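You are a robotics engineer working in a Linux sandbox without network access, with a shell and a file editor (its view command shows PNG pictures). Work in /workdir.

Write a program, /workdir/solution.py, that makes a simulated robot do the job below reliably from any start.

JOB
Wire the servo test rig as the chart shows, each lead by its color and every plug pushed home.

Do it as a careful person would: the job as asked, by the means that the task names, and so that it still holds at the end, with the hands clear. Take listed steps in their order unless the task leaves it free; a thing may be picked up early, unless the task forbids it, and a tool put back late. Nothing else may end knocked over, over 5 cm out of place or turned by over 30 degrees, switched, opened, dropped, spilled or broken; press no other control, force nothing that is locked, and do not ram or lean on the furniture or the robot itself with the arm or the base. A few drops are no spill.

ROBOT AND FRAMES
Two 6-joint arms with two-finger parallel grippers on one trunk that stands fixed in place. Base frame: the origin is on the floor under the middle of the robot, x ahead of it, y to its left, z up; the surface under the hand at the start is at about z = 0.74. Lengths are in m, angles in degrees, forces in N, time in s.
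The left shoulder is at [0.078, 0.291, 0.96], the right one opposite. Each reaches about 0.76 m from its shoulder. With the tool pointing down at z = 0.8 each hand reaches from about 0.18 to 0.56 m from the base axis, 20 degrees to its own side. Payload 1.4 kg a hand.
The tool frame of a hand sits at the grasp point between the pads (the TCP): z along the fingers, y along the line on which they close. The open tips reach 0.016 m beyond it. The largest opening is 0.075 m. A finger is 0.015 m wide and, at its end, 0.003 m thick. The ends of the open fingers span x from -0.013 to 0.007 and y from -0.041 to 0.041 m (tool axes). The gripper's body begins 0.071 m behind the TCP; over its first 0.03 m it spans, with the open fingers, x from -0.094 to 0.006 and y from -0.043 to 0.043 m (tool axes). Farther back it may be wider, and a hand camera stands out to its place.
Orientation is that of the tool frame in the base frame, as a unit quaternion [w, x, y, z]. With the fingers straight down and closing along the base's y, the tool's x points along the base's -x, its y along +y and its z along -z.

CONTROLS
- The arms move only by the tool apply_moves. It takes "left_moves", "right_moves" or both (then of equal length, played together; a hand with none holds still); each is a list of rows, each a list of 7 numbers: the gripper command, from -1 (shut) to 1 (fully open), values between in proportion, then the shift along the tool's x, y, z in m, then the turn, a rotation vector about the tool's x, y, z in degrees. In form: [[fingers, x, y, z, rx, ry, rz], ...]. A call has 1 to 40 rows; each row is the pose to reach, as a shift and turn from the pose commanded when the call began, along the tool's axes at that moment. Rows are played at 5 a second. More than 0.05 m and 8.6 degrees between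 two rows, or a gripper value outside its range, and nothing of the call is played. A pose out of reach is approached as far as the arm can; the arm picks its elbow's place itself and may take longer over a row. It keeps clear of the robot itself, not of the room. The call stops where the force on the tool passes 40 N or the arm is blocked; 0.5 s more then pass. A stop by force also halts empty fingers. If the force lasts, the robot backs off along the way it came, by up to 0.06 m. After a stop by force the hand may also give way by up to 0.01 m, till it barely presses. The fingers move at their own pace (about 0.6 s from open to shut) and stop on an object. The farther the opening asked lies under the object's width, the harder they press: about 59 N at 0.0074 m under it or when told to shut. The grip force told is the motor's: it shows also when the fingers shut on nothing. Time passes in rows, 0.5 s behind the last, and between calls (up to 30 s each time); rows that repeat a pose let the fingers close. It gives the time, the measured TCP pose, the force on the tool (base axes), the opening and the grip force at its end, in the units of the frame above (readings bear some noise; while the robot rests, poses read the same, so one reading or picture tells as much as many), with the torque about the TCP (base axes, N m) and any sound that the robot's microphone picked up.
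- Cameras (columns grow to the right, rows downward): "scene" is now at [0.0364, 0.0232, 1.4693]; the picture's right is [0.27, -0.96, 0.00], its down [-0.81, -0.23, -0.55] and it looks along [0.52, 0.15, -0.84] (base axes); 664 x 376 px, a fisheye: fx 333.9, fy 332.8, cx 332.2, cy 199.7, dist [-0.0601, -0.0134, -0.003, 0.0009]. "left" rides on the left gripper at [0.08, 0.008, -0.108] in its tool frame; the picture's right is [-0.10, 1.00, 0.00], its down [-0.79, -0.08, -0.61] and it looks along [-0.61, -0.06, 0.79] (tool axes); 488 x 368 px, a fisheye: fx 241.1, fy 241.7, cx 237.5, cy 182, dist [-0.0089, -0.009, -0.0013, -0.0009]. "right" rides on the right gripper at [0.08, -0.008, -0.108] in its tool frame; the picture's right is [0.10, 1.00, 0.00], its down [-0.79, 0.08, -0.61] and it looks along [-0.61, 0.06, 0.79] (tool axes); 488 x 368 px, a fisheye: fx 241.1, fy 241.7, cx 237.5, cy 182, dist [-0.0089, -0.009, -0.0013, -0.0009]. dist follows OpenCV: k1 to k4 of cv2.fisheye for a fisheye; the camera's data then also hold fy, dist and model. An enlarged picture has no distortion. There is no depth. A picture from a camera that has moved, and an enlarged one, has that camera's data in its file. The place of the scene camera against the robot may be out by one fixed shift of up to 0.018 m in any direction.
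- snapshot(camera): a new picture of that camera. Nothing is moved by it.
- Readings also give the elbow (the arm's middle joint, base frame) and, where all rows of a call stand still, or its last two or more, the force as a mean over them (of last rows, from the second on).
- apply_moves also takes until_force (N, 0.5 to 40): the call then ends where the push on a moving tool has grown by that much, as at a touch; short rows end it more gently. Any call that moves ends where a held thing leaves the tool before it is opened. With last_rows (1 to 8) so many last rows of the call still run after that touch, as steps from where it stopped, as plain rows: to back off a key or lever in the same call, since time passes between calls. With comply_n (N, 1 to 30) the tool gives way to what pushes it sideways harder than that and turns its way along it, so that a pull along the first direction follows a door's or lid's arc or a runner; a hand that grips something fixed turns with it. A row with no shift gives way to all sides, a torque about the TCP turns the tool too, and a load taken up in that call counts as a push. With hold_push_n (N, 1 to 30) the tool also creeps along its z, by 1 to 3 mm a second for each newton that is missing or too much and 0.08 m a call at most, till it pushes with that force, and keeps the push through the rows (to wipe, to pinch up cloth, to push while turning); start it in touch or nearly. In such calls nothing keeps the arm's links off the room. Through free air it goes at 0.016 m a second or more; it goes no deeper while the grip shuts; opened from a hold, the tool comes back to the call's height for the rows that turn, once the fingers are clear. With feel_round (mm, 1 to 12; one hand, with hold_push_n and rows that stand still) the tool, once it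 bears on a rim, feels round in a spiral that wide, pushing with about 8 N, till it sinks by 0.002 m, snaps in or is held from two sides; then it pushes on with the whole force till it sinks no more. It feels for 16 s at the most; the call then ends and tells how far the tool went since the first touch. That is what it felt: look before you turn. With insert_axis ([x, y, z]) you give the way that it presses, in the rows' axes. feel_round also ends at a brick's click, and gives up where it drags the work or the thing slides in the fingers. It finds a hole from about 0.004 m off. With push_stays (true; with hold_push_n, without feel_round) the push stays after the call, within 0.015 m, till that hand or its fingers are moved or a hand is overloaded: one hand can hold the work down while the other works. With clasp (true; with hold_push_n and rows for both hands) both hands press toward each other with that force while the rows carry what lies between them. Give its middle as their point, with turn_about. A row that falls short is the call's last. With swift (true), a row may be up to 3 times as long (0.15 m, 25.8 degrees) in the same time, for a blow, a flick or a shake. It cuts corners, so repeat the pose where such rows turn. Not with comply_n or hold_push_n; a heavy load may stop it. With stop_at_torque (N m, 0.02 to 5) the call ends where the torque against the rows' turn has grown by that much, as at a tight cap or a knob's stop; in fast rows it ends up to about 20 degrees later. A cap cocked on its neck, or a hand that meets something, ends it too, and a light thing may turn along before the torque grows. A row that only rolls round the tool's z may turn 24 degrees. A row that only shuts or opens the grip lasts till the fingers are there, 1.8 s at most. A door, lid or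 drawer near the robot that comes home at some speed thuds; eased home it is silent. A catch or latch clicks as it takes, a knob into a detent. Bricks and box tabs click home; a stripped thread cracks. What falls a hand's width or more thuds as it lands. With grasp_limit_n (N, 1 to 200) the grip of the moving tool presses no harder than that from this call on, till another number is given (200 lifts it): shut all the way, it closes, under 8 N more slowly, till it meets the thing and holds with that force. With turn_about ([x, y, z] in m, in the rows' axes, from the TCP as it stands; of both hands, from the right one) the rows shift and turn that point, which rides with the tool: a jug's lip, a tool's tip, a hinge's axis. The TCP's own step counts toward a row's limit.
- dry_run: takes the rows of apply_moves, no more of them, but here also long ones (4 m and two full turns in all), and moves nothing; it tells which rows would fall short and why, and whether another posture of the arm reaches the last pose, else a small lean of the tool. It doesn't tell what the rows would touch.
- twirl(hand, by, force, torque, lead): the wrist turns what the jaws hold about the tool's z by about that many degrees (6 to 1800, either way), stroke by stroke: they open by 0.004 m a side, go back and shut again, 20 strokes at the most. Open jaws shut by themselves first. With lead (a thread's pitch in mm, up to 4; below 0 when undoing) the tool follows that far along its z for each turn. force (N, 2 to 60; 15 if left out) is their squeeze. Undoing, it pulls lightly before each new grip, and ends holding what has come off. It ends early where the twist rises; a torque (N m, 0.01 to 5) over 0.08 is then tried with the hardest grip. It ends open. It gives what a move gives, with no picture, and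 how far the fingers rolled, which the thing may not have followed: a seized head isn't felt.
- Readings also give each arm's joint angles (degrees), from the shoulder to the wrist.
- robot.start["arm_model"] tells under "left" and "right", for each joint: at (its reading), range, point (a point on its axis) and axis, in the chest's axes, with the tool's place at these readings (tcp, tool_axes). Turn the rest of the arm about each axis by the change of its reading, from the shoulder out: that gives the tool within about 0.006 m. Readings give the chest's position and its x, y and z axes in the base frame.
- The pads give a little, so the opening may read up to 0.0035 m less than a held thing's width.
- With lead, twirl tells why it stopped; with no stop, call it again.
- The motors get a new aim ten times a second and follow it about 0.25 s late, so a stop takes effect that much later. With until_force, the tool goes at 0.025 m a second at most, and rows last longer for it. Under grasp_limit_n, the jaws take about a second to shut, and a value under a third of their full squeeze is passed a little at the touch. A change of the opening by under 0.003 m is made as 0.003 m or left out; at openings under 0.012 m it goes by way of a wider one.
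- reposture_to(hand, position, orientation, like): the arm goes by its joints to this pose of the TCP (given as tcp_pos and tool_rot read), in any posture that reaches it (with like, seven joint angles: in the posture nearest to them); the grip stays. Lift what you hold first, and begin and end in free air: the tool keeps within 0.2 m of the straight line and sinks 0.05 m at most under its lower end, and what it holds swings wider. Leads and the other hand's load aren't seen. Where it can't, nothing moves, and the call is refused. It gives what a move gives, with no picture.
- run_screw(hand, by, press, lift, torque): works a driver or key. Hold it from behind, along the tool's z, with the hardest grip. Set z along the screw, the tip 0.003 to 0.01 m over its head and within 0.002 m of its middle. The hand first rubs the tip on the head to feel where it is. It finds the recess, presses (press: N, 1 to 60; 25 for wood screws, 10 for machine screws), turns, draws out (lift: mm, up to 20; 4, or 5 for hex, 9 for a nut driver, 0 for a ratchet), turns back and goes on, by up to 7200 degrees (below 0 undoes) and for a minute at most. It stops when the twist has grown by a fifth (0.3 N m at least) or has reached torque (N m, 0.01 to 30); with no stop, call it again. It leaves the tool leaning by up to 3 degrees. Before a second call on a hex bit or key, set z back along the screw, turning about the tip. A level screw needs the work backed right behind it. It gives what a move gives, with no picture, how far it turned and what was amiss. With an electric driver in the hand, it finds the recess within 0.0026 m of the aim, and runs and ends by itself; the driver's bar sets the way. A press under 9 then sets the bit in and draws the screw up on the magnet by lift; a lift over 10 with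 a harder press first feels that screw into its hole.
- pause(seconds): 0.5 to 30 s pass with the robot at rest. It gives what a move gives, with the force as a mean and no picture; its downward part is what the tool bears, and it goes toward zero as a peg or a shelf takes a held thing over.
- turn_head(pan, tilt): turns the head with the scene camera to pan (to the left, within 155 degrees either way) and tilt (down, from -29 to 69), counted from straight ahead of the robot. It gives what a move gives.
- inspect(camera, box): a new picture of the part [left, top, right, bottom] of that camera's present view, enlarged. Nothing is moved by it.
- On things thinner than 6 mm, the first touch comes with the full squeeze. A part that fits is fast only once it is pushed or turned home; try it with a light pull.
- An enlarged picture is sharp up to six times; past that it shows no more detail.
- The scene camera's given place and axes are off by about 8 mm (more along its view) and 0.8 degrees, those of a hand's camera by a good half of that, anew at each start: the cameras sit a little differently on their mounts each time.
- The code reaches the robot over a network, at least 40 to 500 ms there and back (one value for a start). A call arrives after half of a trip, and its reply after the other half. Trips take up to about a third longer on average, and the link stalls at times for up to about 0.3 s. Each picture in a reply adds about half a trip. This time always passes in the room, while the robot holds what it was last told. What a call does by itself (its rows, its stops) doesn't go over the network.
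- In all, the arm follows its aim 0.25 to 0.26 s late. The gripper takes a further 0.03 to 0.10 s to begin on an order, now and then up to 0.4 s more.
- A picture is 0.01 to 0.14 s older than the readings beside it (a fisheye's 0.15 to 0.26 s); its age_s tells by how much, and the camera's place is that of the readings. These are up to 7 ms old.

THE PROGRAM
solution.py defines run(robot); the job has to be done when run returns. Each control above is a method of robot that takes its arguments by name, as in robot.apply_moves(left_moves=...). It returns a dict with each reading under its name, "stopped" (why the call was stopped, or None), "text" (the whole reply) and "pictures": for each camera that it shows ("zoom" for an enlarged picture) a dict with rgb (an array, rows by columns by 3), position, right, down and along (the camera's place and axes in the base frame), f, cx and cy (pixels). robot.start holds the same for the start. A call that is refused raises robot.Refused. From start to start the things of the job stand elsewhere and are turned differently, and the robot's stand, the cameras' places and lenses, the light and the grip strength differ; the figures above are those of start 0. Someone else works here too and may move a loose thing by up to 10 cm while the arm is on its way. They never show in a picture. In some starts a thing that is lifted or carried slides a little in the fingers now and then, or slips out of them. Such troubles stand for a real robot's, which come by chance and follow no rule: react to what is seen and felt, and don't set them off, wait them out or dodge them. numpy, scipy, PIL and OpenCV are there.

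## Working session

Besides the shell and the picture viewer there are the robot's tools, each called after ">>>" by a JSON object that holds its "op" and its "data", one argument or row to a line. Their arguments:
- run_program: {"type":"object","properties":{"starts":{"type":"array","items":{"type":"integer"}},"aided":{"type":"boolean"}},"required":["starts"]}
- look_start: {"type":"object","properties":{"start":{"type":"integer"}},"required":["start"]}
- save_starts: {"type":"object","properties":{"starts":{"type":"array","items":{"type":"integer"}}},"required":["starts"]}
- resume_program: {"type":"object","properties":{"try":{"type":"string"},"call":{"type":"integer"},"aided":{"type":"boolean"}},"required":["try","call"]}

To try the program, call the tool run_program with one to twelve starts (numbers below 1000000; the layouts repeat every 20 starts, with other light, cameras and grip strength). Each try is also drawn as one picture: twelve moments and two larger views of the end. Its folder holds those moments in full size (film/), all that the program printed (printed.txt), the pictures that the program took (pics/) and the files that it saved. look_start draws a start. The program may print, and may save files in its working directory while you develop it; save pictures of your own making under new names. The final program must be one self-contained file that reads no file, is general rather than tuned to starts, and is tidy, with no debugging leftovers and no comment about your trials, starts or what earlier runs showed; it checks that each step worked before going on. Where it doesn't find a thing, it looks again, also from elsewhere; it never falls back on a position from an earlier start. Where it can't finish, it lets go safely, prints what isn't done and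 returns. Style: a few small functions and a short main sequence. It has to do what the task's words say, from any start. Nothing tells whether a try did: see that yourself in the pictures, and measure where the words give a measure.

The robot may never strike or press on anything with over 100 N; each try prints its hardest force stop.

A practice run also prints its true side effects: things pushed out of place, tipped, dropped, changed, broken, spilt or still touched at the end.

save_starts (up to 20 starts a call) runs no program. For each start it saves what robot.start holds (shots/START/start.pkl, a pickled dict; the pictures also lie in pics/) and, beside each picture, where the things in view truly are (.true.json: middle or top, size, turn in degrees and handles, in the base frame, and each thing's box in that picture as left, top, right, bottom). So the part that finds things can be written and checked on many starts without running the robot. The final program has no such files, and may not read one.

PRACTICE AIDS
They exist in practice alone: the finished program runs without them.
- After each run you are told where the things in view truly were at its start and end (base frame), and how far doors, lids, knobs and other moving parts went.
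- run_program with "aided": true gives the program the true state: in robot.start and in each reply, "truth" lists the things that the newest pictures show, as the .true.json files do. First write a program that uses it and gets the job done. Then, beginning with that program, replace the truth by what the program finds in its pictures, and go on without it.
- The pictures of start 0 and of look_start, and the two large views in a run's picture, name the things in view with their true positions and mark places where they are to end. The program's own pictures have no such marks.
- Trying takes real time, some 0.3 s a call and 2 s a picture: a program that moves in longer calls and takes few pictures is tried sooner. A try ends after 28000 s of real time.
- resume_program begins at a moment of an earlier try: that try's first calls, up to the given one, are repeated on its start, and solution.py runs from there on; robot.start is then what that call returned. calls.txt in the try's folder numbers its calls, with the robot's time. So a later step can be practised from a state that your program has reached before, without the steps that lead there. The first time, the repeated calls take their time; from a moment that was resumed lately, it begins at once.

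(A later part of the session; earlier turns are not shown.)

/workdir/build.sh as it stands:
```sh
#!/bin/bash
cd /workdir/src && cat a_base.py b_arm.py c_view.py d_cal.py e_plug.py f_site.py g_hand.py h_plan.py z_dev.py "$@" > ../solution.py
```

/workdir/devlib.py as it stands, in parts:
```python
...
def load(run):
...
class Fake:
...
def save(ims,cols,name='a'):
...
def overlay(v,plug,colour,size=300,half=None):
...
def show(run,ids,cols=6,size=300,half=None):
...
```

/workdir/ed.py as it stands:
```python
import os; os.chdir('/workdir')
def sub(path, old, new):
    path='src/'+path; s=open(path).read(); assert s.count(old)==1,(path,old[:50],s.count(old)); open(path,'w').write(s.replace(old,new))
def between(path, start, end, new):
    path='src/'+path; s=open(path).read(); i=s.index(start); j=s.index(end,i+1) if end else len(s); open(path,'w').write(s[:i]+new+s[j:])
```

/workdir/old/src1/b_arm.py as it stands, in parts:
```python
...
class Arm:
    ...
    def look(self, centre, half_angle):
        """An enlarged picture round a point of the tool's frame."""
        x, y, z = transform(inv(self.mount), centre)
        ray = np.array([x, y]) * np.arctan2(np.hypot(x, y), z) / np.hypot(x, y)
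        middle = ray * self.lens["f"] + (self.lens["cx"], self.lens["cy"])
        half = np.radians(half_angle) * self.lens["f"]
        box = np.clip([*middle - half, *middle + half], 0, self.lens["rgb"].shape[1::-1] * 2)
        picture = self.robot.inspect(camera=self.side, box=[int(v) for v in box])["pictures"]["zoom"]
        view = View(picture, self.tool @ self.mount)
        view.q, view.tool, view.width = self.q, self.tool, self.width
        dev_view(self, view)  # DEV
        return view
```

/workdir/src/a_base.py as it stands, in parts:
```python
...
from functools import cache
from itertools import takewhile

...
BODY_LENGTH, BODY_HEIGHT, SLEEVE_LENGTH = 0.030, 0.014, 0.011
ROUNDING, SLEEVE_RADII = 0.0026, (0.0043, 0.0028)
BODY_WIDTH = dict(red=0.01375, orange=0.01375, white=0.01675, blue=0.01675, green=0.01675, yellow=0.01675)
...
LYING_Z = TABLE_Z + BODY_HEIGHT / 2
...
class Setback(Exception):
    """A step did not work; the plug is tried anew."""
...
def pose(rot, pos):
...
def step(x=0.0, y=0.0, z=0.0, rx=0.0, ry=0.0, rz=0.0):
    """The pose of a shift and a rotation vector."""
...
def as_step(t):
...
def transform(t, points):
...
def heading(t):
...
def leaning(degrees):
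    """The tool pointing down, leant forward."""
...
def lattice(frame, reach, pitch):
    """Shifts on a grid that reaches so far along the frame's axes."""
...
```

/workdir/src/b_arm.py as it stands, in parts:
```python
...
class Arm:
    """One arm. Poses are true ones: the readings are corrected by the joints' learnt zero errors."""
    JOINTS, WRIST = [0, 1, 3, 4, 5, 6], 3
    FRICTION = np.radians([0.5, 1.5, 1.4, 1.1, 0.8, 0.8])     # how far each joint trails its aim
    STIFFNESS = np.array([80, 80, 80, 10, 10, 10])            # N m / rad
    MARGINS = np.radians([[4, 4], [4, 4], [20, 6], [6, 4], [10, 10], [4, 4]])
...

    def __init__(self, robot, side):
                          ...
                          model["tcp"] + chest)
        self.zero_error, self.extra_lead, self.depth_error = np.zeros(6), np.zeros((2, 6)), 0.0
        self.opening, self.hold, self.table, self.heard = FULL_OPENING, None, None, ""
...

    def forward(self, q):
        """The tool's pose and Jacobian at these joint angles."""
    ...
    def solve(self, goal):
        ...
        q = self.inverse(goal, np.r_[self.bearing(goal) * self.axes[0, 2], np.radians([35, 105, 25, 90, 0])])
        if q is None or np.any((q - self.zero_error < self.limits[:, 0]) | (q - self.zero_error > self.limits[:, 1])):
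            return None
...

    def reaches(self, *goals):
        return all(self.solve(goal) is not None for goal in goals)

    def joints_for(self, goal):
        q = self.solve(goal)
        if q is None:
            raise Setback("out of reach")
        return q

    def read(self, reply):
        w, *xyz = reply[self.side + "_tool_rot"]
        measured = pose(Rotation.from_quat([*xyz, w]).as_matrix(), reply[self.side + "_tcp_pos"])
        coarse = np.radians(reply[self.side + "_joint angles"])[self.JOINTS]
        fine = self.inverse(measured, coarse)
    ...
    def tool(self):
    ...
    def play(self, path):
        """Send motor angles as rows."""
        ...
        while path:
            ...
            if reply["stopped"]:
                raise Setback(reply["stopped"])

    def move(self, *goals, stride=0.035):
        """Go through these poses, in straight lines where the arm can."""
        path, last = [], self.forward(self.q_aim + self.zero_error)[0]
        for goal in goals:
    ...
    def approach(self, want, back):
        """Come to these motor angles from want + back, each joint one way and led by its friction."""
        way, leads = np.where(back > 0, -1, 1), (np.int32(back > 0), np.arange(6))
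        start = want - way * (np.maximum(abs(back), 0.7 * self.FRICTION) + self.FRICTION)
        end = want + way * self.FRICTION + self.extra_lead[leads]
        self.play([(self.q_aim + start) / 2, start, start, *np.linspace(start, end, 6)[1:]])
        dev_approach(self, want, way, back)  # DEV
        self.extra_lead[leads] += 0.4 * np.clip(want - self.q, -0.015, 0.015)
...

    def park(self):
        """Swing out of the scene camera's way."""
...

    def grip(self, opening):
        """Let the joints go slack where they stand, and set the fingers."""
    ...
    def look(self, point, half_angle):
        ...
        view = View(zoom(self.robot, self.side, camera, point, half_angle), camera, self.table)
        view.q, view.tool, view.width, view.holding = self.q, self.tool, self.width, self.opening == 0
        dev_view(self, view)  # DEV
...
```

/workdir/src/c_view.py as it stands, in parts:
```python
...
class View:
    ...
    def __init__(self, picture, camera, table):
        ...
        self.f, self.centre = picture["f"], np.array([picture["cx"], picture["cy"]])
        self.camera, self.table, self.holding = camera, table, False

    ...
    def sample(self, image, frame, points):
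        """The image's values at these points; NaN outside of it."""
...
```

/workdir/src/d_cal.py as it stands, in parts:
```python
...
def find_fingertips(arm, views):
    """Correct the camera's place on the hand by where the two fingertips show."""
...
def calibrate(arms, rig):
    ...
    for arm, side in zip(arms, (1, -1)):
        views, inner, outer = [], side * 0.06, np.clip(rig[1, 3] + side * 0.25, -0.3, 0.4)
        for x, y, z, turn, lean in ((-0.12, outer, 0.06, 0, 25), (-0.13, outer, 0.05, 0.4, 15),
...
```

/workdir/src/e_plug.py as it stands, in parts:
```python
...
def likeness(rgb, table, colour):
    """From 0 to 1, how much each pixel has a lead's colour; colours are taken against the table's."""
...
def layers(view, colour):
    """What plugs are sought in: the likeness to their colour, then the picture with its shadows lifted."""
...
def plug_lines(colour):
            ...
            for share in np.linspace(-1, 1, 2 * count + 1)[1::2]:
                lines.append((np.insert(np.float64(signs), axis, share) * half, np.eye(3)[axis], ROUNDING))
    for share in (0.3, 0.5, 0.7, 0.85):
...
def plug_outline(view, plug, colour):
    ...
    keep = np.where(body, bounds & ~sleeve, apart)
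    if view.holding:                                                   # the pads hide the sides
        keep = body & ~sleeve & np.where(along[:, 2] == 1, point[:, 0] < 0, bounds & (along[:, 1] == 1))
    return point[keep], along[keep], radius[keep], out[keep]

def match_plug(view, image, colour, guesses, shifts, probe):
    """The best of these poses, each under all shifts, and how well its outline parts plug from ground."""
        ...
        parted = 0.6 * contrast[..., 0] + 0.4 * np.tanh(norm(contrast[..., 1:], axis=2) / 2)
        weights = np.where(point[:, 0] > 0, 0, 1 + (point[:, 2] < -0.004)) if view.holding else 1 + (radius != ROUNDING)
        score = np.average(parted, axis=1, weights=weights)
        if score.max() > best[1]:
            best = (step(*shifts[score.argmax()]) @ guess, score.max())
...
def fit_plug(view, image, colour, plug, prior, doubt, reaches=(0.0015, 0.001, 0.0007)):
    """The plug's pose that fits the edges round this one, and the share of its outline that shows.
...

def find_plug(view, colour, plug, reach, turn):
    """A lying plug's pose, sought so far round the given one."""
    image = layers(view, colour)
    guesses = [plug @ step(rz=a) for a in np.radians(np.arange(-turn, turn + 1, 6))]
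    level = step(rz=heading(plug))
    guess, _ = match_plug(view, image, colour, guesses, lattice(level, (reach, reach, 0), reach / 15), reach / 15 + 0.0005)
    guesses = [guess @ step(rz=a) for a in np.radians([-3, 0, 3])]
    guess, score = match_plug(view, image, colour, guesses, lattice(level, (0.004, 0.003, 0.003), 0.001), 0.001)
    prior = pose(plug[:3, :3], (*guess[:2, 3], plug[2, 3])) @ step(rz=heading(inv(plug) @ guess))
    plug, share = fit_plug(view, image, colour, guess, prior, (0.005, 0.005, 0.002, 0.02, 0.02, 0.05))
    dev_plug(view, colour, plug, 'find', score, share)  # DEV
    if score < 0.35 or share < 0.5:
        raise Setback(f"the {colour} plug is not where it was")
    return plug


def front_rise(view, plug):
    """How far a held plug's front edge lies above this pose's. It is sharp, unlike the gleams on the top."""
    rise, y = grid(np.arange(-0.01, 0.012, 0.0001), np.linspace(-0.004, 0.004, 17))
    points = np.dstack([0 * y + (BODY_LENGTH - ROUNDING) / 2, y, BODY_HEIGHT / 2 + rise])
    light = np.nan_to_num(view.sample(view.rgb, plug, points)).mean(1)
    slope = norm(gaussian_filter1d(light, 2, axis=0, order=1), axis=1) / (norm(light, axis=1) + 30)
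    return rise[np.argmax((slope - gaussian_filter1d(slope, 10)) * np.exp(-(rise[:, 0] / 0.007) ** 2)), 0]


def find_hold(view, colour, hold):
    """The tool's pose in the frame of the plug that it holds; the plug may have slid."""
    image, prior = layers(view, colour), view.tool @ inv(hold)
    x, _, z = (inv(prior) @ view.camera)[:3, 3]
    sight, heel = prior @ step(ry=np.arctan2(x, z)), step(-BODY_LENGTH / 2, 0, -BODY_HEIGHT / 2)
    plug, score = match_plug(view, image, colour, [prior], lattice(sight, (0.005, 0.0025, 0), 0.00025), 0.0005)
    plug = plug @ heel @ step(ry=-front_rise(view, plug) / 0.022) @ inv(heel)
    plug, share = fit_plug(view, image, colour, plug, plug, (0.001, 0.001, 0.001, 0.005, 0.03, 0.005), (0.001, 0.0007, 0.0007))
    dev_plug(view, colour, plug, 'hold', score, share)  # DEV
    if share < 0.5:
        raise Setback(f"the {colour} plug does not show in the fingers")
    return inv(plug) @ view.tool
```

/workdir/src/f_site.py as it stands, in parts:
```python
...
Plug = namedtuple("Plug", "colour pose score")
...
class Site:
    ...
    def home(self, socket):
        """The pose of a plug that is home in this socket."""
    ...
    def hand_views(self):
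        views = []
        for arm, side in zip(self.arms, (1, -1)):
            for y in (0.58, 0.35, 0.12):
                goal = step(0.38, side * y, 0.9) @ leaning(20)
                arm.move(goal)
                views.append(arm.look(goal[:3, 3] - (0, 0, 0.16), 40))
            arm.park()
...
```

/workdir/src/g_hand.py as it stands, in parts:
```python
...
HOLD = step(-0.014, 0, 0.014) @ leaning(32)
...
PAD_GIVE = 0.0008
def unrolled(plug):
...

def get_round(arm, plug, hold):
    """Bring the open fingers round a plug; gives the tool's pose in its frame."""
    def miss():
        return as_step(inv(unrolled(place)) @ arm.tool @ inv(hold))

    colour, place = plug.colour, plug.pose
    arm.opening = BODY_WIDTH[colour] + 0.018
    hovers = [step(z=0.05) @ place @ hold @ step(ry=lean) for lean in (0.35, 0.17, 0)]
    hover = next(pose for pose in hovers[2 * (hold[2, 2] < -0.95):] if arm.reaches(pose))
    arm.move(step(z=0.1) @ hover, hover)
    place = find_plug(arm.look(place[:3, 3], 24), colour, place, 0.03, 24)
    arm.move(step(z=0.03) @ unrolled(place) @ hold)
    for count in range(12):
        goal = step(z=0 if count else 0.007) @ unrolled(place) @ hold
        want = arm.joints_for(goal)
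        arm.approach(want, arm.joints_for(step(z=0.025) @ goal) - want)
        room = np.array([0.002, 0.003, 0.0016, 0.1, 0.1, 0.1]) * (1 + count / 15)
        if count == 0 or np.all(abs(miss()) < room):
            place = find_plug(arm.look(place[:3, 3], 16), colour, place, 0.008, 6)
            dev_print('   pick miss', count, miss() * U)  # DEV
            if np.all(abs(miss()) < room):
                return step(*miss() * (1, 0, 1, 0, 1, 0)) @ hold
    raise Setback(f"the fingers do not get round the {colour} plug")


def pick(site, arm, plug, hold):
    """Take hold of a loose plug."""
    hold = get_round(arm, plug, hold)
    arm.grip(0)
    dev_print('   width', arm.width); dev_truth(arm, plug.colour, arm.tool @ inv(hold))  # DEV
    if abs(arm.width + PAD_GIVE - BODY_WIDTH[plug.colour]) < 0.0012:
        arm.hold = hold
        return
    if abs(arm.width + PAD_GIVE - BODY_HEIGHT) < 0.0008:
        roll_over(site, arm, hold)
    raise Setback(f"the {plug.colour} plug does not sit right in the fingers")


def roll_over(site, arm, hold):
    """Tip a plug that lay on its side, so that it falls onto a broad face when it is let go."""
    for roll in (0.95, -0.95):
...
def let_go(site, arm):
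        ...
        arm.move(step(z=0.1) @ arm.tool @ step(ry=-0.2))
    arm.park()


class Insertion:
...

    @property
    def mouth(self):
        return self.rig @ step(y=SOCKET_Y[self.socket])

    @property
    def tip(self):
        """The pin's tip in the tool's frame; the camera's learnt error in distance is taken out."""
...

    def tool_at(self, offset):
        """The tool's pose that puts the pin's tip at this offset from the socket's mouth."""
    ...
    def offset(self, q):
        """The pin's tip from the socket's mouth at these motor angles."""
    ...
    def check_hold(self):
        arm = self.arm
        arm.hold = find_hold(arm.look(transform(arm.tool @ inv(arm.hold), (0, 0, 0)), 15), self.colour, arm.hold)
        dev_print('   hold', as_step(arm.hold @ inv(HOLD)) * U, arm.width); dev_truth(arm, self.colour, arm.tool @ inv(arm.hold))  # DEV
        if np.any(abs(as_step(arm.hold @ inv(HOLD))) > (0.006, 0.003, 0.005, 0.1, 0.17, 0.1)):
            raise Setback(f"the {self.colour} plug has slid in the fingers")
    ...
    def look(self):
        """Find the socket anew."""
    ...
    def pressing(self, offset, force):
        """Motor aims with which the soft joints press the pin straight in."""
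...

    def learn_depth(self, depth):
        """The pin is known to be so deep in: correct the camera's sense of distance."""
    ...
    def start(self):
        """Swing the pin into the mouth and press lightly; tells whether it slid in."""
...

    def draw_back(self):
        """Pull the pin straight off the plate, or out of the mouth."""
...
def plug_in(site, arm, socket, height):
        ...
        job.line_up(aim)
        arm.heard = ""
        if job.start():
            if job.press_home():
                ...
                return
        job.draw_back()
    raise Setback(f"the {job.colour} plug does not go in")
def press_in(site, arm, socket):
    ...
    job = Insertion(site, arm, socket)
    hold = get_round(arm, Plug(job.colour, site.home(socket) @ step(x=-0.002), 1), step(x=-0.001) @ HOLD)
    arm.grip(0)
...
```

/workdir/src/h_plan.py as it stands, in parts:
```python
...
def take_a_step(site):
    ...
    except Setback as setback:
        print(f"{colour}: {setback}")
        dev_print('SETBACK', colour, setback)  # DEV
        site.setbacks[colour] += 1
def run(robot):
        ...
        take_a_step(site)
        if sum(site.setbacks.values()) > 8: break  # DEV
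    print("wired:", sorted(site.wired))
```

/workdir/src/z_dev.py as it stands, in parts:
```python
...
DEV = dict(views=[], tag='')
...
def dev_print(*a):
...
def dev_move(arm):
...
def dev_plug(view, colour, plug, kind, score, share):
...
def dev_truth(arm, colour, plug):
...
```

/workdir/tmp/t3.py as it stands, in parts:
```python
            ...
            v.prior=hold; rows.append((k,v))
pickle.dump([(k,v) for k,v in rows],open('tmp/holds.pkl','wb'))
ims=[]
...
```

View /workdir/tmp/a.png

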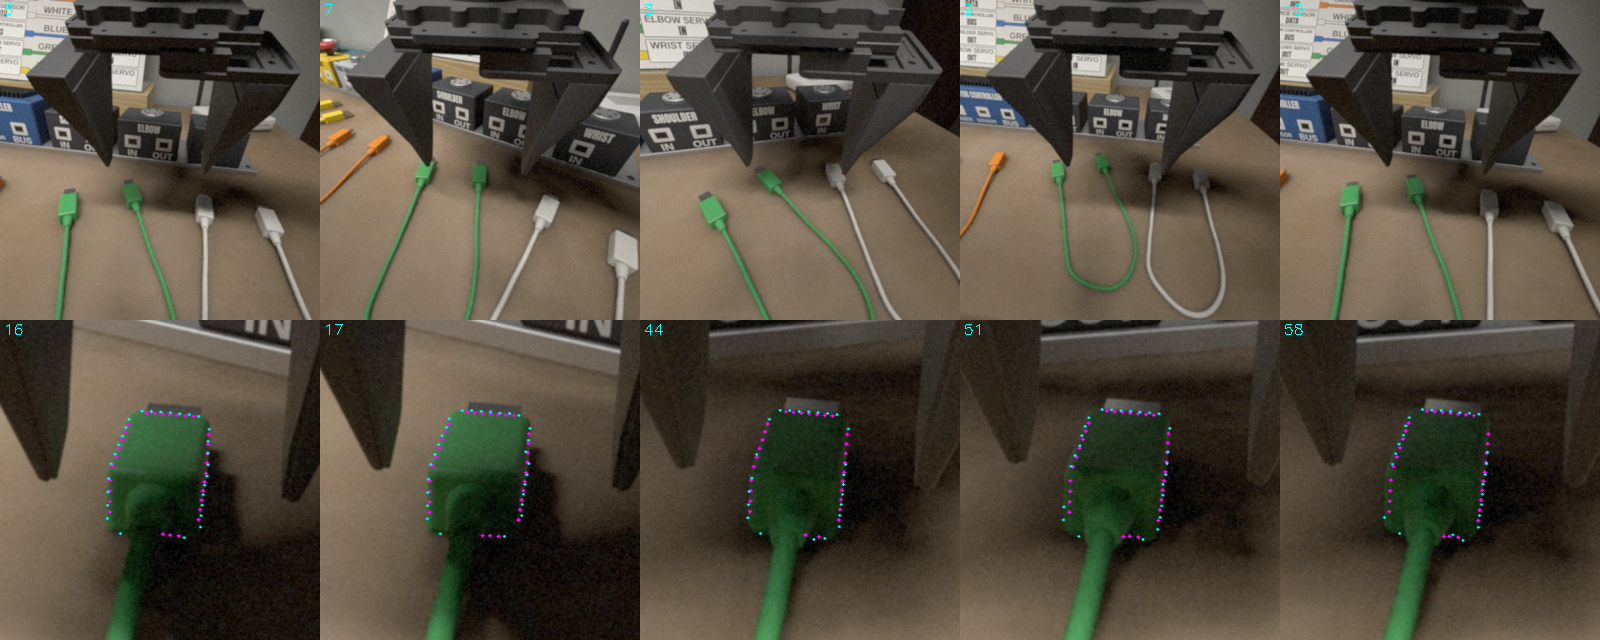

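```bash
cd /workdir && cat > tmp/t5.py <<'E'
from devlib import *
ims=[]
for k in range(20):
    st=Fake(k).start
    for s in ('left','right'):
        im=st['pictures'][s]['rgb'][150:270,140:340][::-1,::-1]
        ims.append(im)
save(ims,8)
E
./py tmp/t5.py; grep -h -E "tip [0-9]|mount shift" runs/018*/log.txt runs/013*/log.txt 2>/dev/null| awk '/tip/{printf "%.0f %.0f %.1f %.1f | ", $2,$3,$4*1000,$5*1000; next}{print}' | head -40
```

```text
26 111 43.2 16.8 | 26 106 -35.9 16.2 |    mount shift [-1.11 -3.75  1.34]
21 82 41.4 13.6 | 22 71 -38.7 15.0 |    mount shift [-2.01 -1.14  5.1 ]
29 119 42.4 16.0 | 31 128 -36.9 15.6 |    mount shift [-1.12 -2.84  2.11]
29 123 37.4 14.2 | 28 85 -36.9 14.8 |    mount shift [ 3.59 -0.67 -4.52]
21 85 39.6 12.8 | 20 84 -34.7 12.6 |    mount shift [ 3.81 -2.19 -2.96]
18 102 36.4 15.8 | 22 59 -41.0 17.2 |    mount shift [ 0.69  2.25 -1.66]
41 154 37.6 18.6 | 38 131 -39.3 18.8 |    mount shift [ 1.01  0.97 -4.43]
25 102 36.0 10.6 | 26 76 -43.0 11.2 |    mount shift [-0.95  3.5   6.63]
28 109 33.8 16.8 | 25 94 -46.2 16.4 |    mount shift [-1.83  5.87  2.51]
23 107 39.0 9.6 | 27 80 -28.9 35.4 |    mount shift [ 10.88  -6.92 -25.79]
34 109 42.3 35.4 | 31 112 -47.3 34.6 |    mount shift [-9.69  0.97 -0.83]
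26 128 36.5 6.0 | 27 72 -44.8 5.6 |    mount shift [-2.88  4.29 14.76]
33 106 171000.0 42.5 | 33 135 201000.0 -36.8 |    mount shift [-1.16 -2.91  1.88]
27 134 173000.0 37.4 | 29 83 155000.0 -36.9 |    mount shift [ 3.56 -0.67 -4.68]
33 111 179000.0 39.8 | 31 121 188000.0 -44.7 |    mount shift [-5.75  1.71  9.41]
27 117 161000.0 36.6 | 29 68 245000.0 -34.7 |    mount shift [ 6.64 -1.69 -8.22]
22 79 159000.0 39.6 | 24 88 161000.0 -34.6 |    mount shift [ 3.86 -2.24 -3.26]
19 110 174000.0 36.5 | 23 51 142000.0 -41.0 |    mount shift [ 0.53  2.24 -1.3 ]
41 140 160000.0 37.5 | 39 134 169000.0 -39.4 |    mount shift [ 1.03  1.02 -4.57]
29 108 172000.0 33.7 | 25 93 184000.0 -46.2 |    mount shift [-1.69  5.93  2.47]
32 106 167000.0 42.4 | 30 129 172000.0 -47.8 |    mount shift [-10.11   1.09   0.14]
32 143 174000.0 36.5 | 31 73 147000.0 -44.8 |    mount shift [-2.96  4.27 14.6 ]
36 119 166000.0 45.8 | 39 134 160000.0 -35.8 |    mount shift [-3.2  -5.15 -1.61]
35 131 144000.0 32.9 | 35 81 154000.0 -37.9 |    mount shift [7.31 1.98 1.77]
43 143 174000.0 43.9 | 37 157 166000.0 -39.1 |    mount shift [-4.44 -2.82  6.89]
36 122 153000.0 29.5 | 29 124 167000.0 -41.7 |    mount shift [ 6.82  7.36 -5.82]
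```

View /workdir/tmp/a.png

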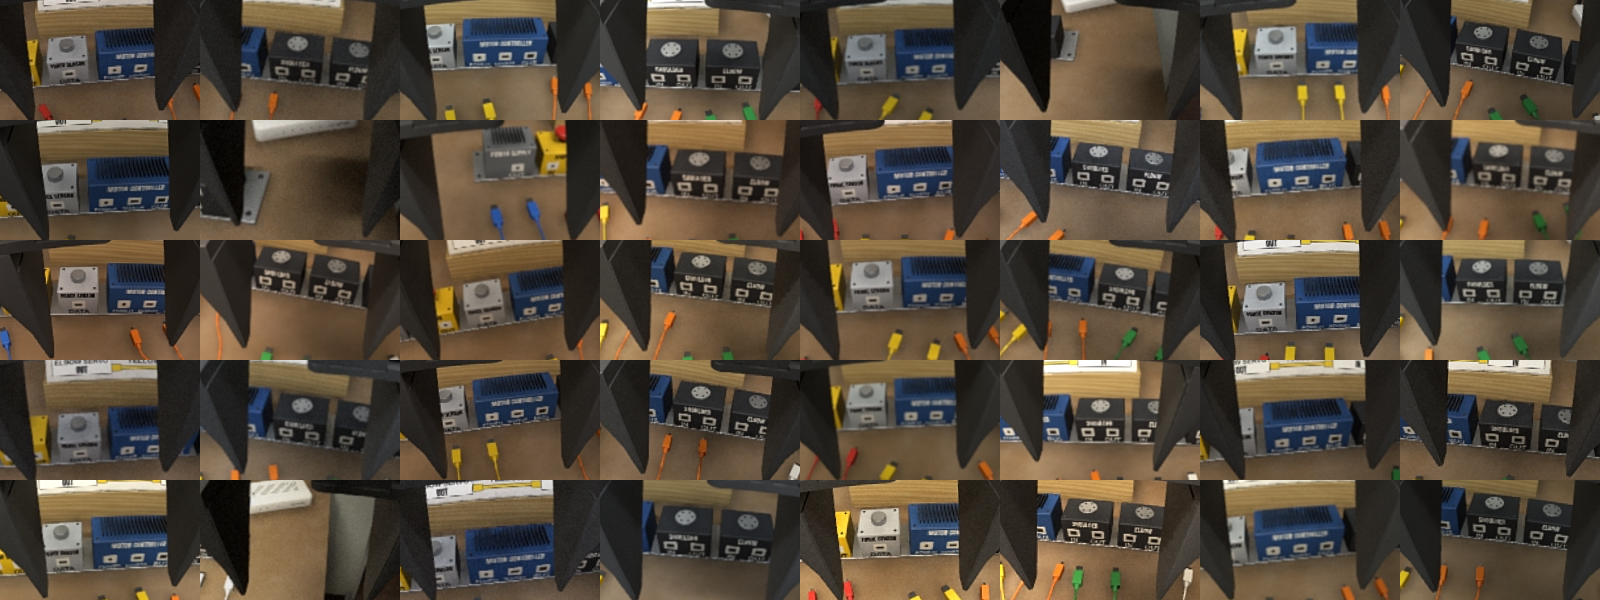

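```bash
cd /workdir && grep -h -B4 "not where it was" runs/018_start*/log.txt | grep -E "find|SETBACK" | cut -c1-120 | head -24; cat > tmp/t5.py <<'E'
from devlib import *
ims=[]
for run,ids in (('018_start2',[99,100,104,105,109,110]),('018_start3',[175,176,177,180,181,182])):
    show(run,ids,6,260); ims.append(cv2.imread('tmp/a.png')[...,::-1])
save(ims,1)
E
./py tmp/t5.py
```

```text
   find #102 orange score 0.66 share 0.31 [402.37  94.1  752.39] [1.14 0.28] -54.9
SETBACK orange the orange plug is not where it was
   find #106 orange score 0.66 share 0.40 [403.44  92.06 747.32] [8.18 0.94] -54.6
SETBACK orange the orange plug is not where it was
   find #110 orange score 0.65 share 0.40 [398.66  97.26 755.66] [-0.43 -0.18] -54.7
SETBACK orange the orange plug is not where it was
   find #179 white score 0.89 share 0.97 [329.42 136.34 748.15] [12.3   0.29] -57.4
   find #180 white score 0.56 share 0.93 [330.3  135.88 747.18] [12.06  1.4 ] -57.3
   find #181 white score 0.35 share 0.27 [322.74 136.83 750.02] [12.16  1.44] -58.7
SETBACK white the white plug is not where it was
```

View /workdir/tmp/a.png

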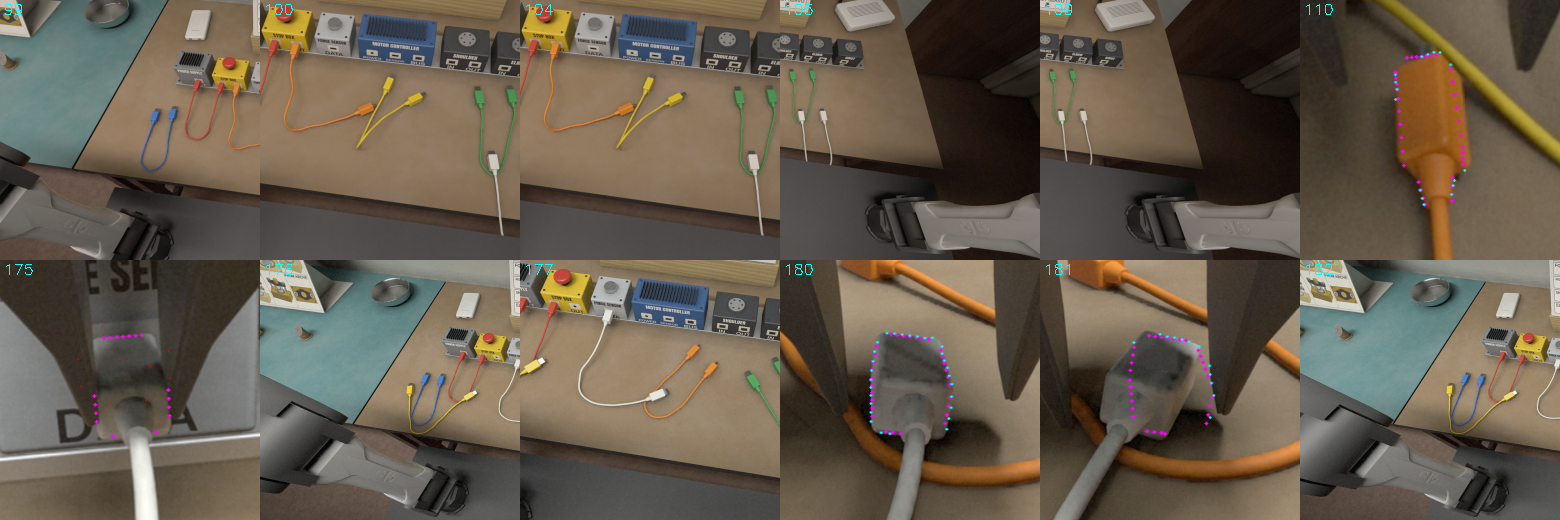

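```bash
cd /workdir && cp -r src old/src3 && cat > tmp/e1.py <<'E'
from ed import *
sub('a_base.py','from itertools import takewhile','from itertools import product, takewhile')
sub('e_plug.py','''    if view.holding:                                                   # the pads hide the sides
        keep = body & ~sleeve & np.where(along[:, 2] == 1, point[:, 0] < 0, bounds & (along[:, 1] == 1))
''','')
sub('e_plug.py','''        weights = np.where(point[:, 0] > 0, 0, 1 + (point[:, 2] < -0.004)) if view.holding else 1 + (radius != ROUNDING)
        score = np.average(parted, axis=1, weights=weights)
''','''        score = np.average(parted, axis=1, weights=1 + (radius != ROUNDING))
''')
sub('c_view.py','self.camera, self.table, self.holding = camera, table, False','self.camera, self.table = camera, table')
sub('b_arm.py','view.q, view.tool, view.width, view.holding = self.q, self.tool, self.width, self.opening == 0','view.q, view.tool, view.width = self.q, self.tool, self.width')
between('e_plug.py','def find_plug(',None,'''def find_plug(view, colour, plug, reach, turn):
    """A lying plug's pose, sought so far round the given one. It may lie aslant on a cable."""
    image, level = layers(view, colour), step(rz=heading(plug))
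    guesses = [plug @ step(rz=a) for a in np.radians(np.arange(-turn, turn + 1, 6))]
    rough, _ = match_plug(view, image, colour, guesses, lattice(level, (reach, reach, 0), reach / 15), reach / 15 + 0.0005)
    fits = []
    for rolls, pitches, slant in (([0], [0], 0.02), (np.arange(-45, 46, 15), (-14, -7, 0, 7, 14), 0.1)):
        guesses = [rough @ step(0, 0, 0, *turn) for turn in np.radians(list(product(rolls, pitches, (-4, 0, 4))))]
        guess, score = match_plug(view, image, colour, guesses, lattice(level, (0.004, 0.003, 0.003), 0.001), 0.001)
        prior = pose(guess[:3, :3], (*guess[:2, 3], plug[2, 3]))
        fit, share = fit_plug(view, image, colour, guess, prior, (0.005, 0.005, 0.002, slant, slant, 0.05))
        fits.append((share - slant, score, fit))
        if share > 0.7:
            break
    share, score, plug = max(fits, key=lambda fit: fit[0])
    dev_plug(view, colour, plug, 'find%d' % len(fits), score, share)  # DEV
    if score < 0.25 or share < 0.4:
        raise Setback(f"the {colour} plug is not where it was")
    return plug


def held_edges(view, colour, plug):
    """How far a held plug's front and rear outlines lie above this pose's, across the line of sight."""
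    def strip(image, way, columns):
        corner = way * np.array([BODY_LENGTH / 2 - ROUNDING, 0, BODY_HEIGHT / 2 - ROUNDING])
        x, _, z = transform(inv(plug), view.camera[:3, 3]) - corner
        up = np.array([z, 0, -x]) / np.hypot(x, z)
        points = corner + (way * ROUNDING + rise)[:, None, None] * up + np.outer(columns, (0, 1, 0))
        return np.nan_to_num(view.sample(image, plug, points))

    def sharpest(slope):
        return np.argmax(slope * np.exp(-(rise / 0.007) ** 2))

    rise, outer = np.arange(-0.009, 0.009, 0.0001), BODY_WIDTH[colour] / 2 - ROUNDING
    light = strip(view.rgb, 1, np.linspace(-0.004, 0.004, 17)).mean(1)
    slope = norm(gaussian_filter1d(light, 2, axis=0, order=1), axis=1) / (norm(light, axis=1) + 30)
    front = sharpest(slope - gaussian_filter1d(slope, 10))
    like = likeness(view.rgb, view.table, colour)
    rears = []
    for side in (1, -1):
        columns = side * (outer + np.linspace(-0.001, 0.0005, 7))
        share, light = strip(like, -1, columns).mean(1), strip(view.rgb, -1, columns).mean(1)
        slope = norm(gaussian_filter1d(light, 2, axis=0, order=1), axis=1) / (norm(light, axis=1) + 30)
        slope *= np.maximum(gaussian_filter1d(share, 8, order=1), 0) * 20
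        rears.append((slope[sharpest(slope)], sharpest(slope)))
    view.dev = dict(found=[], rears=[(round(float(s), 3), round(rise[i] * 1000, 1)) for s, i in rears], front=round(rise[front] * 1000, 1))  # DEV
    return rise[front], rise[max(rears)[1]]
''')
E
python3 tmp/e1.py && ./build.sh && cat > tmp/t4.py <<'E'
from devlib import *
rows=pickle.load(open('tmp/holds.pkl','rb')); ims=[]
for k,v in rows:
    p=v.tool@inv(v.prior)
    f,r=held_edges(v,v.colour,p)
    print(k,v.n,v.colour,v.dev['front'],[(a,float(b)) for a,b in v.dev['rears']])
    im=overlay(v,p,v.colour,200,0.02*v.f/0.135).copy(); cv2.putText(im,'%d/%d'%(k,v.n),(3,14),0,0.5,(0,255,255),1); ims.append(im)
save(ims[::2],7)
E
./py tmp/t4.py
```

```text
0 23 green -0.6 [(0.084, -0.6), (0.071, -0.5)]
0 55 red -1.2 [(0.097, -1.2), (0.065, -1.2)]
0 62 red -1.4 [(0.087, -1.3), (0.046, -1.4)]
0 69 red -1.9 [(0.092, -1.5), (0.078, -1.6)]
0 76 red -0.1 [(0.087, -0.3), (0.072, -0.3)]
0 83 green -0.0 [(0.078, -1.7), (0.065, -1.8)]
1 37 red -1.2 [(0.085, -1.2), (0.058, -1.2)]
1 51 red -2.1 [(0.083, -2.6), (0.019, -2.7)]
1 58 red -0.5 [(0.09, -0.3), (0.035, -0.4)]
1 65 red -1.7 [(0.09, -2.2), (0.015, -2.4)]
1 96 green 0.4 [(0.121, 0.6), (0.098, 0.7)]
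2 30 red 0.9 [(0.081, 1.3), (0.04, 1.3)]
2 42 red -0.4 [(0.058, -0.4), (0.069, -0.4)]
2 79 orange 1.1 [(0.05, 1.5), (0.043, 1.4)]
2 86 orange -0.1 [(0.044, -0.3), (0.033, -0.4)]
2 98 orange 2.4 [(0.041, 2.3), (0.045, 2.2)]
3 32 red 0.2 [(0.086, 0.1), (0.031, 0.1)]
3 37 red 0.4 [(0.081, 0.1), (0.034, 0.1)]
3 42 red 0.4 [(0.084, 0.1), (0.034, 0.1)]
3 54 red 0.1 [(0.079, 0.1), (0.049, -0.1)]
3 123 white -0.7 [(0.097, -0.4), (0.103, -0.3)]
3 128 white -0.6 [(0.099, -0.4), (0.095, -0.3)]
3 133 white -0.6 [(0.101, -0.4), (0.097, -0.3)]
3 141 white -0.7 [(0.095, 0.1), (0.104, 0.1)]
3 147 white 0.4 [(0.097, 0.3), (0.097, 0.3)]
3 154 white 0.1 [(0.095, 0.3), (0.1, 0.5)]
3 160 white -0.1 [(0.106, 0.4), (0.105, 0.5)]
3 165 white 0.9 [(0.101, 0.5), (0.096, 0.6)]
3 170 white 0.5 [(0.099, 0.4), (0.105, 0.6)]
3 188 orange -0.3 [(0.054, -0.1), (0.033, -0.2)]
4 31 green 0.2 [(0.071, 0.5), (0.102, 0.5)]
4 94 red -0.8 [(0.094, -0.7), (0.014, -2.0)]
4 101 red -0.0 [(0.099, -0.0), (0.013, -0.1)]
5 17 green -0.3 [(0.102, -0.3), (0.081, -0.4)]
5 24 green -1.4 [(0.101, -1.3), (0.082, -1.4)]
5 31 green -2.0 [(0.093, -2.0), (0.073, -2.0)]
5 51 red -0.4 [(0.066, -0.5), (0.014, -0.6)]
5 59 red -0.9 [(0.066, -1.3), (0.011, -3.5)]
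5 71 red -0.6 [(0.067, -0.5), (0.012, -0.5)]
5 78 red 0.4 [(0.064, 0.4), (0.011, -1.4)]
5 85 red 0.3 [(0.069, 0.3), (0.012, 0.2)]
5 92 red 1.0 [(0.07, 1.2), (0.026, 1.2)]
```

View /workdir/tmp/a.png

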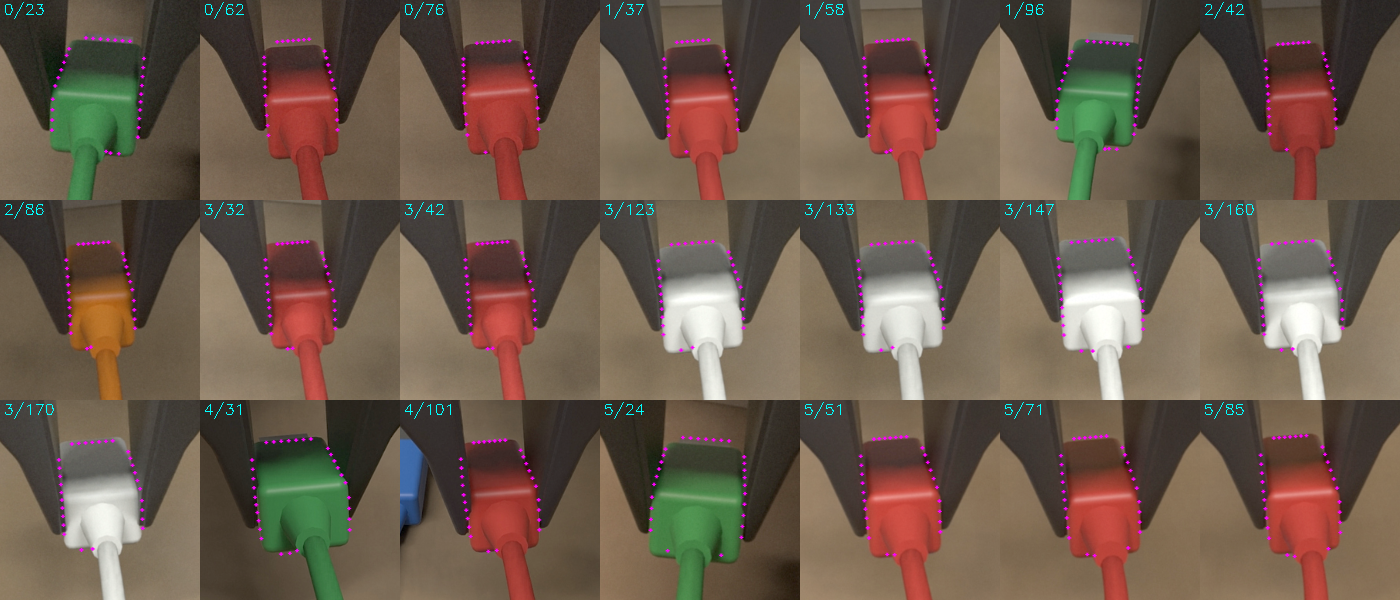

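```bash
cd /workdir && cat > tmp/t6.py <<'E'
from devlib import *
from scipy.signal import find_peaks
rows=pickle.load(open('tmp/holds.pkl','rb')); ims=[]
for k,v in rows:
    if v.colour!='green' and v.n not in (55,79,123): continue
    p=v.tool@inv(v.prior); f,r=held_edges(v,v.colour,p)
    rise=np.arange(-0.009,0.009,0.0001)
    corner=np.array([BODY_LENGTH / 2 - ROUNDING, 0, BODY_HEIGHT / 2 - ROUNDING]); x,_,z=transform(inv(p), v.camera[:3, 3]) - corner
    up=np.array([z,0,-x])/np.hypot(x,z)
    pts=corner+(ROUNDING+rise)[:,None,None]*up+np.outer(np.linspace(-.004,.004,17),(0,1,0))
    light=np.nan_to_num(v.sample(v.rgb,p,pts)).mean(1)
    s=norm(gaussian_filter1d(light, 2, axis=0, order=1), axis=1) / (norm(light, axis=1) + 30); s-=gaussian_filter1d(s,10)
    print(k,v.n,v.colour,'elev %.1f'%np.degrees(np.arctan2(z,-x)),[(round((rise[i]-r)*1000,1),round(s[i]*1000)) for i in find_peaks(s,height=0.004)[0]])
E
./py tmp/t6.py | sed 's/np.float64//g'
```

```text
0 23 green elev 20.8 [((-7.2), 12), ((0.0), 83), ((1.7), 8)]
0 55 red elev 21.0 [((-7.4), 9), ((0.0), 70)]
0 83 green elev 19.0 [((-5.8), 11), ((1.7), 110), ((4.1), 38)]
1 96 green elev 23.2 [((-7.6), 12), ((-0.2), 98), ((1.8), 11)]
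2 79 orange elev 22.6 [((-8.2), 8), ((-0.4), 36), ((0.4), 8)]
3 123 white elev 21.1 [((-7.7), 10), ((-0.4), 12), ((0.0), 9)]
4 31 green elev 19.0 [((-4.4), 7), ((-0.3), 63), ((0.7), 46)]
5 17 green elev 18.5 [((-6.6), 11), ((0.0), 54), ((8.6), 15)]
5 24 green elev 18.6 [((-5.8), 12), ((-0.1), 52), ((9.5), 15)]
5 31 green elev 18.1 [((-5.2), 11), ((0.0), 56), ((9.6), 18)]
```

```bash
cd /workdir && grep -h '!!' runs/01[6-9]*/log.txt | sed -E 's/^ *!! (left|right) [0-9.]+ //; s/[0-9]+(\.[0-9]+)?/N/g' | sort | uniq -c | sort -rn | cut -c1-420 | head -20
```

```text
     12 ["right hand out of reach, approached as far as the arm can: row N (row N: the arm would meet the robot's body; short by N m and N degrees)"]
      6 ['stopped in row N (right hand): the force on the tool passed its limit at N N (the readings are from after the stop); the commanded pose is now the measured one']
      6 ['stopped in row N (left hand): the force on the tool passed its limit at N N (the readings are from after the stop); the commanded pose is now the measured one']
      6 ['heard: snap', 'stopped in row N (left hand): the arm was blocked; the commanded pose is now the measured one']
      4 ['stopped in row N (left hand): the arm was blocked (hand on something outside); the commanded pose is now the measured one']
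      3 ['heard: snap']
      1 ['heard: thud', 'stopped in row N (right hand): the held thing left the tool; the commanded pose is now the measured one']
```

```bash
cd /workdir && cat > tmp/e2.py <<'E'
from ed import *
open('src/e_plug.py','a').write('''

def find_hold(view, colour, hold):
    """The tool's pose in the frame of the plug that it holds; the plug may have slid or tipped."""
    plug, heel = view.tool @ inv(hold), step(-BODY_LENGTH / 2, 0, -BODY_HEIGHT / 2)
    front, rear = held_edges(view, colour, plug)
    x, _, z = transform(inv(plug), view.camera[:3, 3])
    plug = plug @ step(*np.array([z, 0, -x]) * rear / np.hypot(x, z)) @ heel @ step(ry=(rear - front) / 0.023) @ inv(heel)
    dev_plug(view, colour, plug, 'hold', front * 1000, rear * 1000)  # DEV
    return inv(plug) @ view.tool
''')
# arm
sub('b_arm.py','[0.5, 1.5, 1.4, 1.1, 0.8, 0.8]','[0.45, 1.2, 1.0, 1.3, 0.8, 0.8]')
between('b_arm.py','        if q is None or np.any((q - self.zero_error','    def reaches','''        if q is None:
            return None
        q = q - self.zero_error
        x, y, z = transform(self.forward(q)[0], (0, 0, -0.19))          # the wrist keeps off the trunk
        cramped = x < 0.225 and abs(y) < 0.5 and (z < 1.0 or q[self.ELBOW] > 2.5)
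        return None if cramped or np.any((q < self.limits[:, 0]) | (q > self.limits[:, 1])) else q

''')
sub('b_arm.py','JOINTS, WRIST = [0, 1, 3, 4, 5, 6], 3','JOINTS, ELBOW, WRIST = [0, 1, 3, 4, 5, 6], 2, 3')
sub('b_arm.py','''                raise Setback(reply["stopped"])
''','''                raise Setback(reply["stopped"])
            if "out of reach" in reply["text"]:
                self.posture(self.q)
                raise Setback("out of reach")
''')
sub('b_arm.py','''        start = want - way * (np.maximum(abs(back), 0.7 * self.FRICTION) + self.FRICTION)
''','''        start = want - way * (np.maximum(abs(back), self.FRICTION) + self.FRICTION)
''')
sub('b_arm.py','''start, start, *np.linspace(start, end, 6)[1:]])''','''start, start,
                   *(start + (end - start) * share for share in (0.35, 0.6, 0.75, 0.87, 0.95, 1))])''')
between('b_arm.py','    def park(self):','    def grip(','''    def posture(self, q):
        """Go to these motor angles, whatever the arm was last told."""
        goal = self.forward(q)[0]
        try:
            self.read(self.robot.reposture_to(
                hand=self.side, position=goal[:3, 3].tolist(),
                orientation=np.roll(Rotation.from_matrix(goal[:3, :3]).as_quat(), 1).tolist(),
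                like=np.insert(np.degrees(q), 2, 0).tolist()))
        except self.robot.Refused as refusal:
            raise Setback(str(refusal))
        self.q_aim = q
        dev_move(self)  # DEV

    def park(self):
        """Swing out of the scene camera's way."""
        self.posture(self.PARKED)

''')
# calibration
sub('d_cal.py','''        views, inner, outer = [], side * 0.06,''','''        views = []
        for y in (0.3, 0.2, 0.1):
            arm.move(step(0.3, side * y, 0.95) @ leaning(0))
            views.append(arm.look(arm.tool[:3, 3], 30))
        find_fingertips(arm, views)
        views, inner, outer = [], side * 0.06,''')
sub('d_cal.py','''        arm.park()
        find_fingertips(arm, views)
''','''        arm.park()
''')
# picking
between('g_hand.py','def get_round(','def roll_over(','''def get_round(arm, plug, hold):
    """Bring the open fingers round a plug; gives the plug's pose."""
    def miss():
        return as_step(inv(unrolled(place)) @ arm.tool @ inv(hold))

    colour, place, lift = plug.colour, plug.pose, 0.007
    arm.opening = BODY_WIDTH[colour] + 0.018
    hovers = [step(z=0.05) @ place @ hold @ step(ry=lean) for lean in (0.35, 0.17, 0)]
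    hover = next((pose for pose in hovers[2 * (hold[2, 2] < -0.95):] if arm.reaches(pose)), hovers[-1])
    arm.move(step(z=0.1) @ hover, hover)
    place = find_plug(arm.look(place[:3, 3], 24), colour, place, 0.03, 24)
    arm.move(step(z=0.025) @ unrolled(place) @ hold)
    for count in range(12):
        goal = step(z=lift) @ unrolled(place) @ hold
        want = arm.joints_for(goal)
        with suppress(Setback):
            arm.approach(want, arm.joints_for(step(z=0.015) @ goal) - want)
        room = np.array([0.002, 0.003, 0.0016, 0.1, 0.1, 0.1]) * (1 + count / 15)
        if count % 4 == 0 or np.all(abs(miss()) < room):
            place, lift = find_plug(arm.look(place[:3, 3], 16), colour, place, 0.008, 6), 0
            dev_print('   pick miss', count, miss() * U)  # DEV
            if np.all(abs(miss()) < room):
                return unrolled(place)
    raise Setback(f"the fingers do not get round the {colour} plug")


def take(arm, plug, hold):
    """Shut the fingers on a plug; gives the tool's pose in its frame. The pads centre the plug."""
    place = get_round(arm, plug, hold)
    arm.grip(0)
    return step(*as_step(inv(place) @ arm.tool @ inv(hold)) * (1, 0, 1, 0, 1, 0)) @ hold


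def pick(site, arm, plug, hold):
    """Take hold of a loose plug."""
    hold = take(arm, plug, hold)
    dev_print('   width', arm.width); dev_truth(arm, plug.colour, arm.tool @ inv(hold))  # DEV
    if abs(arm.width + PAD_GIVE - BODY_WIDTH[plug.colour]) < 0.0012:
        arm.hold = hold
        return
    if abs(arm.width + PAD_GIVE - BODY_HEIGHT) < 0.0008:
        roll_over(site, arm, hold)
    raise Setback(f"the {plug.colour} plug does not sit right in the fingers")


''')
between('g_hand.py','    @property\n    def tip(self):','    def tool_at','''    @property
    def tip(self):
        """The pin's tip in the tool's frame."""
        return inv(self.arm.hold) @ step(x=BODY_LENGTH / 2 + self.pin)

''')
sub('b_arm.py','self.zero_error, self.extra_lead, self.depth_error = np.zeros(6), np.zeros((2, 6)), 0.0','self.zero_error, self.extra_lead = np.zeros(6), np.zeros((2, 6))')
sub('g_hand.py','''        arm = self.arm
        arm.hold = find_hold(''','''        arm = self.arm
        if arm.width < 0.01:
            raise Setback(f"the {self.colour} plug has slipped out")
        arm.hold = find_hold(''')
between('g_hand.py','    def learn_depth(','    def draw_back','''    def swing(self):
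        """Swing the pin to the plate; gives the point that it meets."""
        arm, touch = self.arm, self.touch()
        point, end = self.offset(touch), arm.q_aim + (touch - arm.q) * 1.3
        arm.play([(arm.q_aim + end) / 2, end])
        dev_print('   swung to', point * 1000)  # DEV
        return point

    def press(self, start, most):
        """Press the pin on from there, harder and harder, and ease off; tells whether the plug snapped home."""
        arm, (x, y, z) = self.arm, np.minimum(start, self.pin)
        ramp = [(np.interp(force, (2, most), (x, self.pin + 0.002)), force) for force in np.arange(2, most + 1, 2)]
        ramp += [ramp[-1], (self.pin, 0.6 * most), (self.pin, 0.3 * most), (self.pin, 2)]
        arm.heard = ""
        with suppress(Setback):
            arm.play([self.pressing((x, y, z), force) for x, force in ramp])
        dev_print('   pressed', most, self.offset(arm.q) * 1000, arm.heard); dev_truth(arm, self.colour, arm.tool @ inv(arm.hold))  # DEV
        self.look()
        dev_print('   RESULT', arm.side, self.colour, self.socket, most, 'snap' in arm.heard, 'aim', start[1:] * 1000, 'end', (self.offset(arm.q) - (self.pin, 0, 0)) * 1000)  # DEV
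        return "snap" in arm.heard

    def short_of_home(self):
        return self.pin - self.offset(self.arm.q)[0]

''')
between('g_hand.py','        arm.heard = ""\n        if job.start():','        job.draw_back()','''        if job.press(job.swing(), 26) or job.short_of_home() < job.pin - 0.004 and job.press(job.offset(arm.q), 32):
            site.wired.add(socket)
        if socket in site.wired or job.short_of_home() < 0.003:
            arm.hold = None
            return
''')
between('g_hand.py','    hold = get_round(arm, Plug(job.colour',None,'''    arm.hold = take(arm, Plug(job.colour, site.home(socket) @ step(x=-0.002), 1), step(x=-0.001) @ HOLD)
    try:
        job.look()
        if job.press(job.offset(arm.q), 30) or job.short_of_home() < 0.0012:
            site.wired.add(socket)
    finally:
        arm.hold = None
''')
sub('h_plan.py','''        print(f"{colour}: {setback}")
''','')
sub('h_plan.py','> 8: break','> 14: break')
E
python3 tmp/e2.py && ./build.sh && cat > tmp/t5.py <<'E'
from devlib import *
import time
ims=[]
S.dev_plug=lambda view,c,p,kind,score,share:setattr(view,'note','%s %.2f %.2f'%(kind,score,share))
for k in range(6):
    V=load('018_start%d'%k)
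    for i,v in enumerate(V):
        if getattr(v,'kind','')=='find' and not hasattr(V[i-1],'side'):
            p=step(*v.plug[:2,3]+(.004,-.003),LYING_Z,rz=heading(v.plug)+.1); t=time.time()
            try: q=find_plug(v,v.colour,p,0.03,24)
            except Setback: q=p
            if 'find2' in v.note or float(v.note.split()[2])<0.75:
                print(k,i,v.colour,v.note,(q[:3,3]-v.plug[:3,3])*1000,round(q[2,3]*1000,1),as_step(step(rz=-heading(q))@q)[3:5]*57.3,'%.1fs'%(time.time()-t)); ims.append(overlay(v,q,v.colour,250))
save(ims,6)
E
./py tmp/t5.py
```

```text
1 25 blue find2 0.98 0.90 [ 5.14 -6.75 -9.46] 749.7 [18.99 -0.88] 1.2s
1 86 orange find2 0.92 0.70 [-2.48 -1.71  2.01] 754.7 [  1.64 -18.85] 1.1s
2 102 orange find2 0.88 0.90 [-1.6   0.33  0.35] 752.7 [-29.1   -1.67] 0.9s
2 106 orange find2 0.87 0.79 [-2.46  1.56  3.95] 751.3 [-29.84  -3.92] 1.1s
2 110 orange find2 0.86 0.84 [ 1.01 -3.42 -4.18] 751.5 [-29.61  -3.06] 1.3s
4 48 green find1 0.93 0.74 [-2.63  0.91  3.71] 747.4 [ 4.34 -0.36] 0.3s
```

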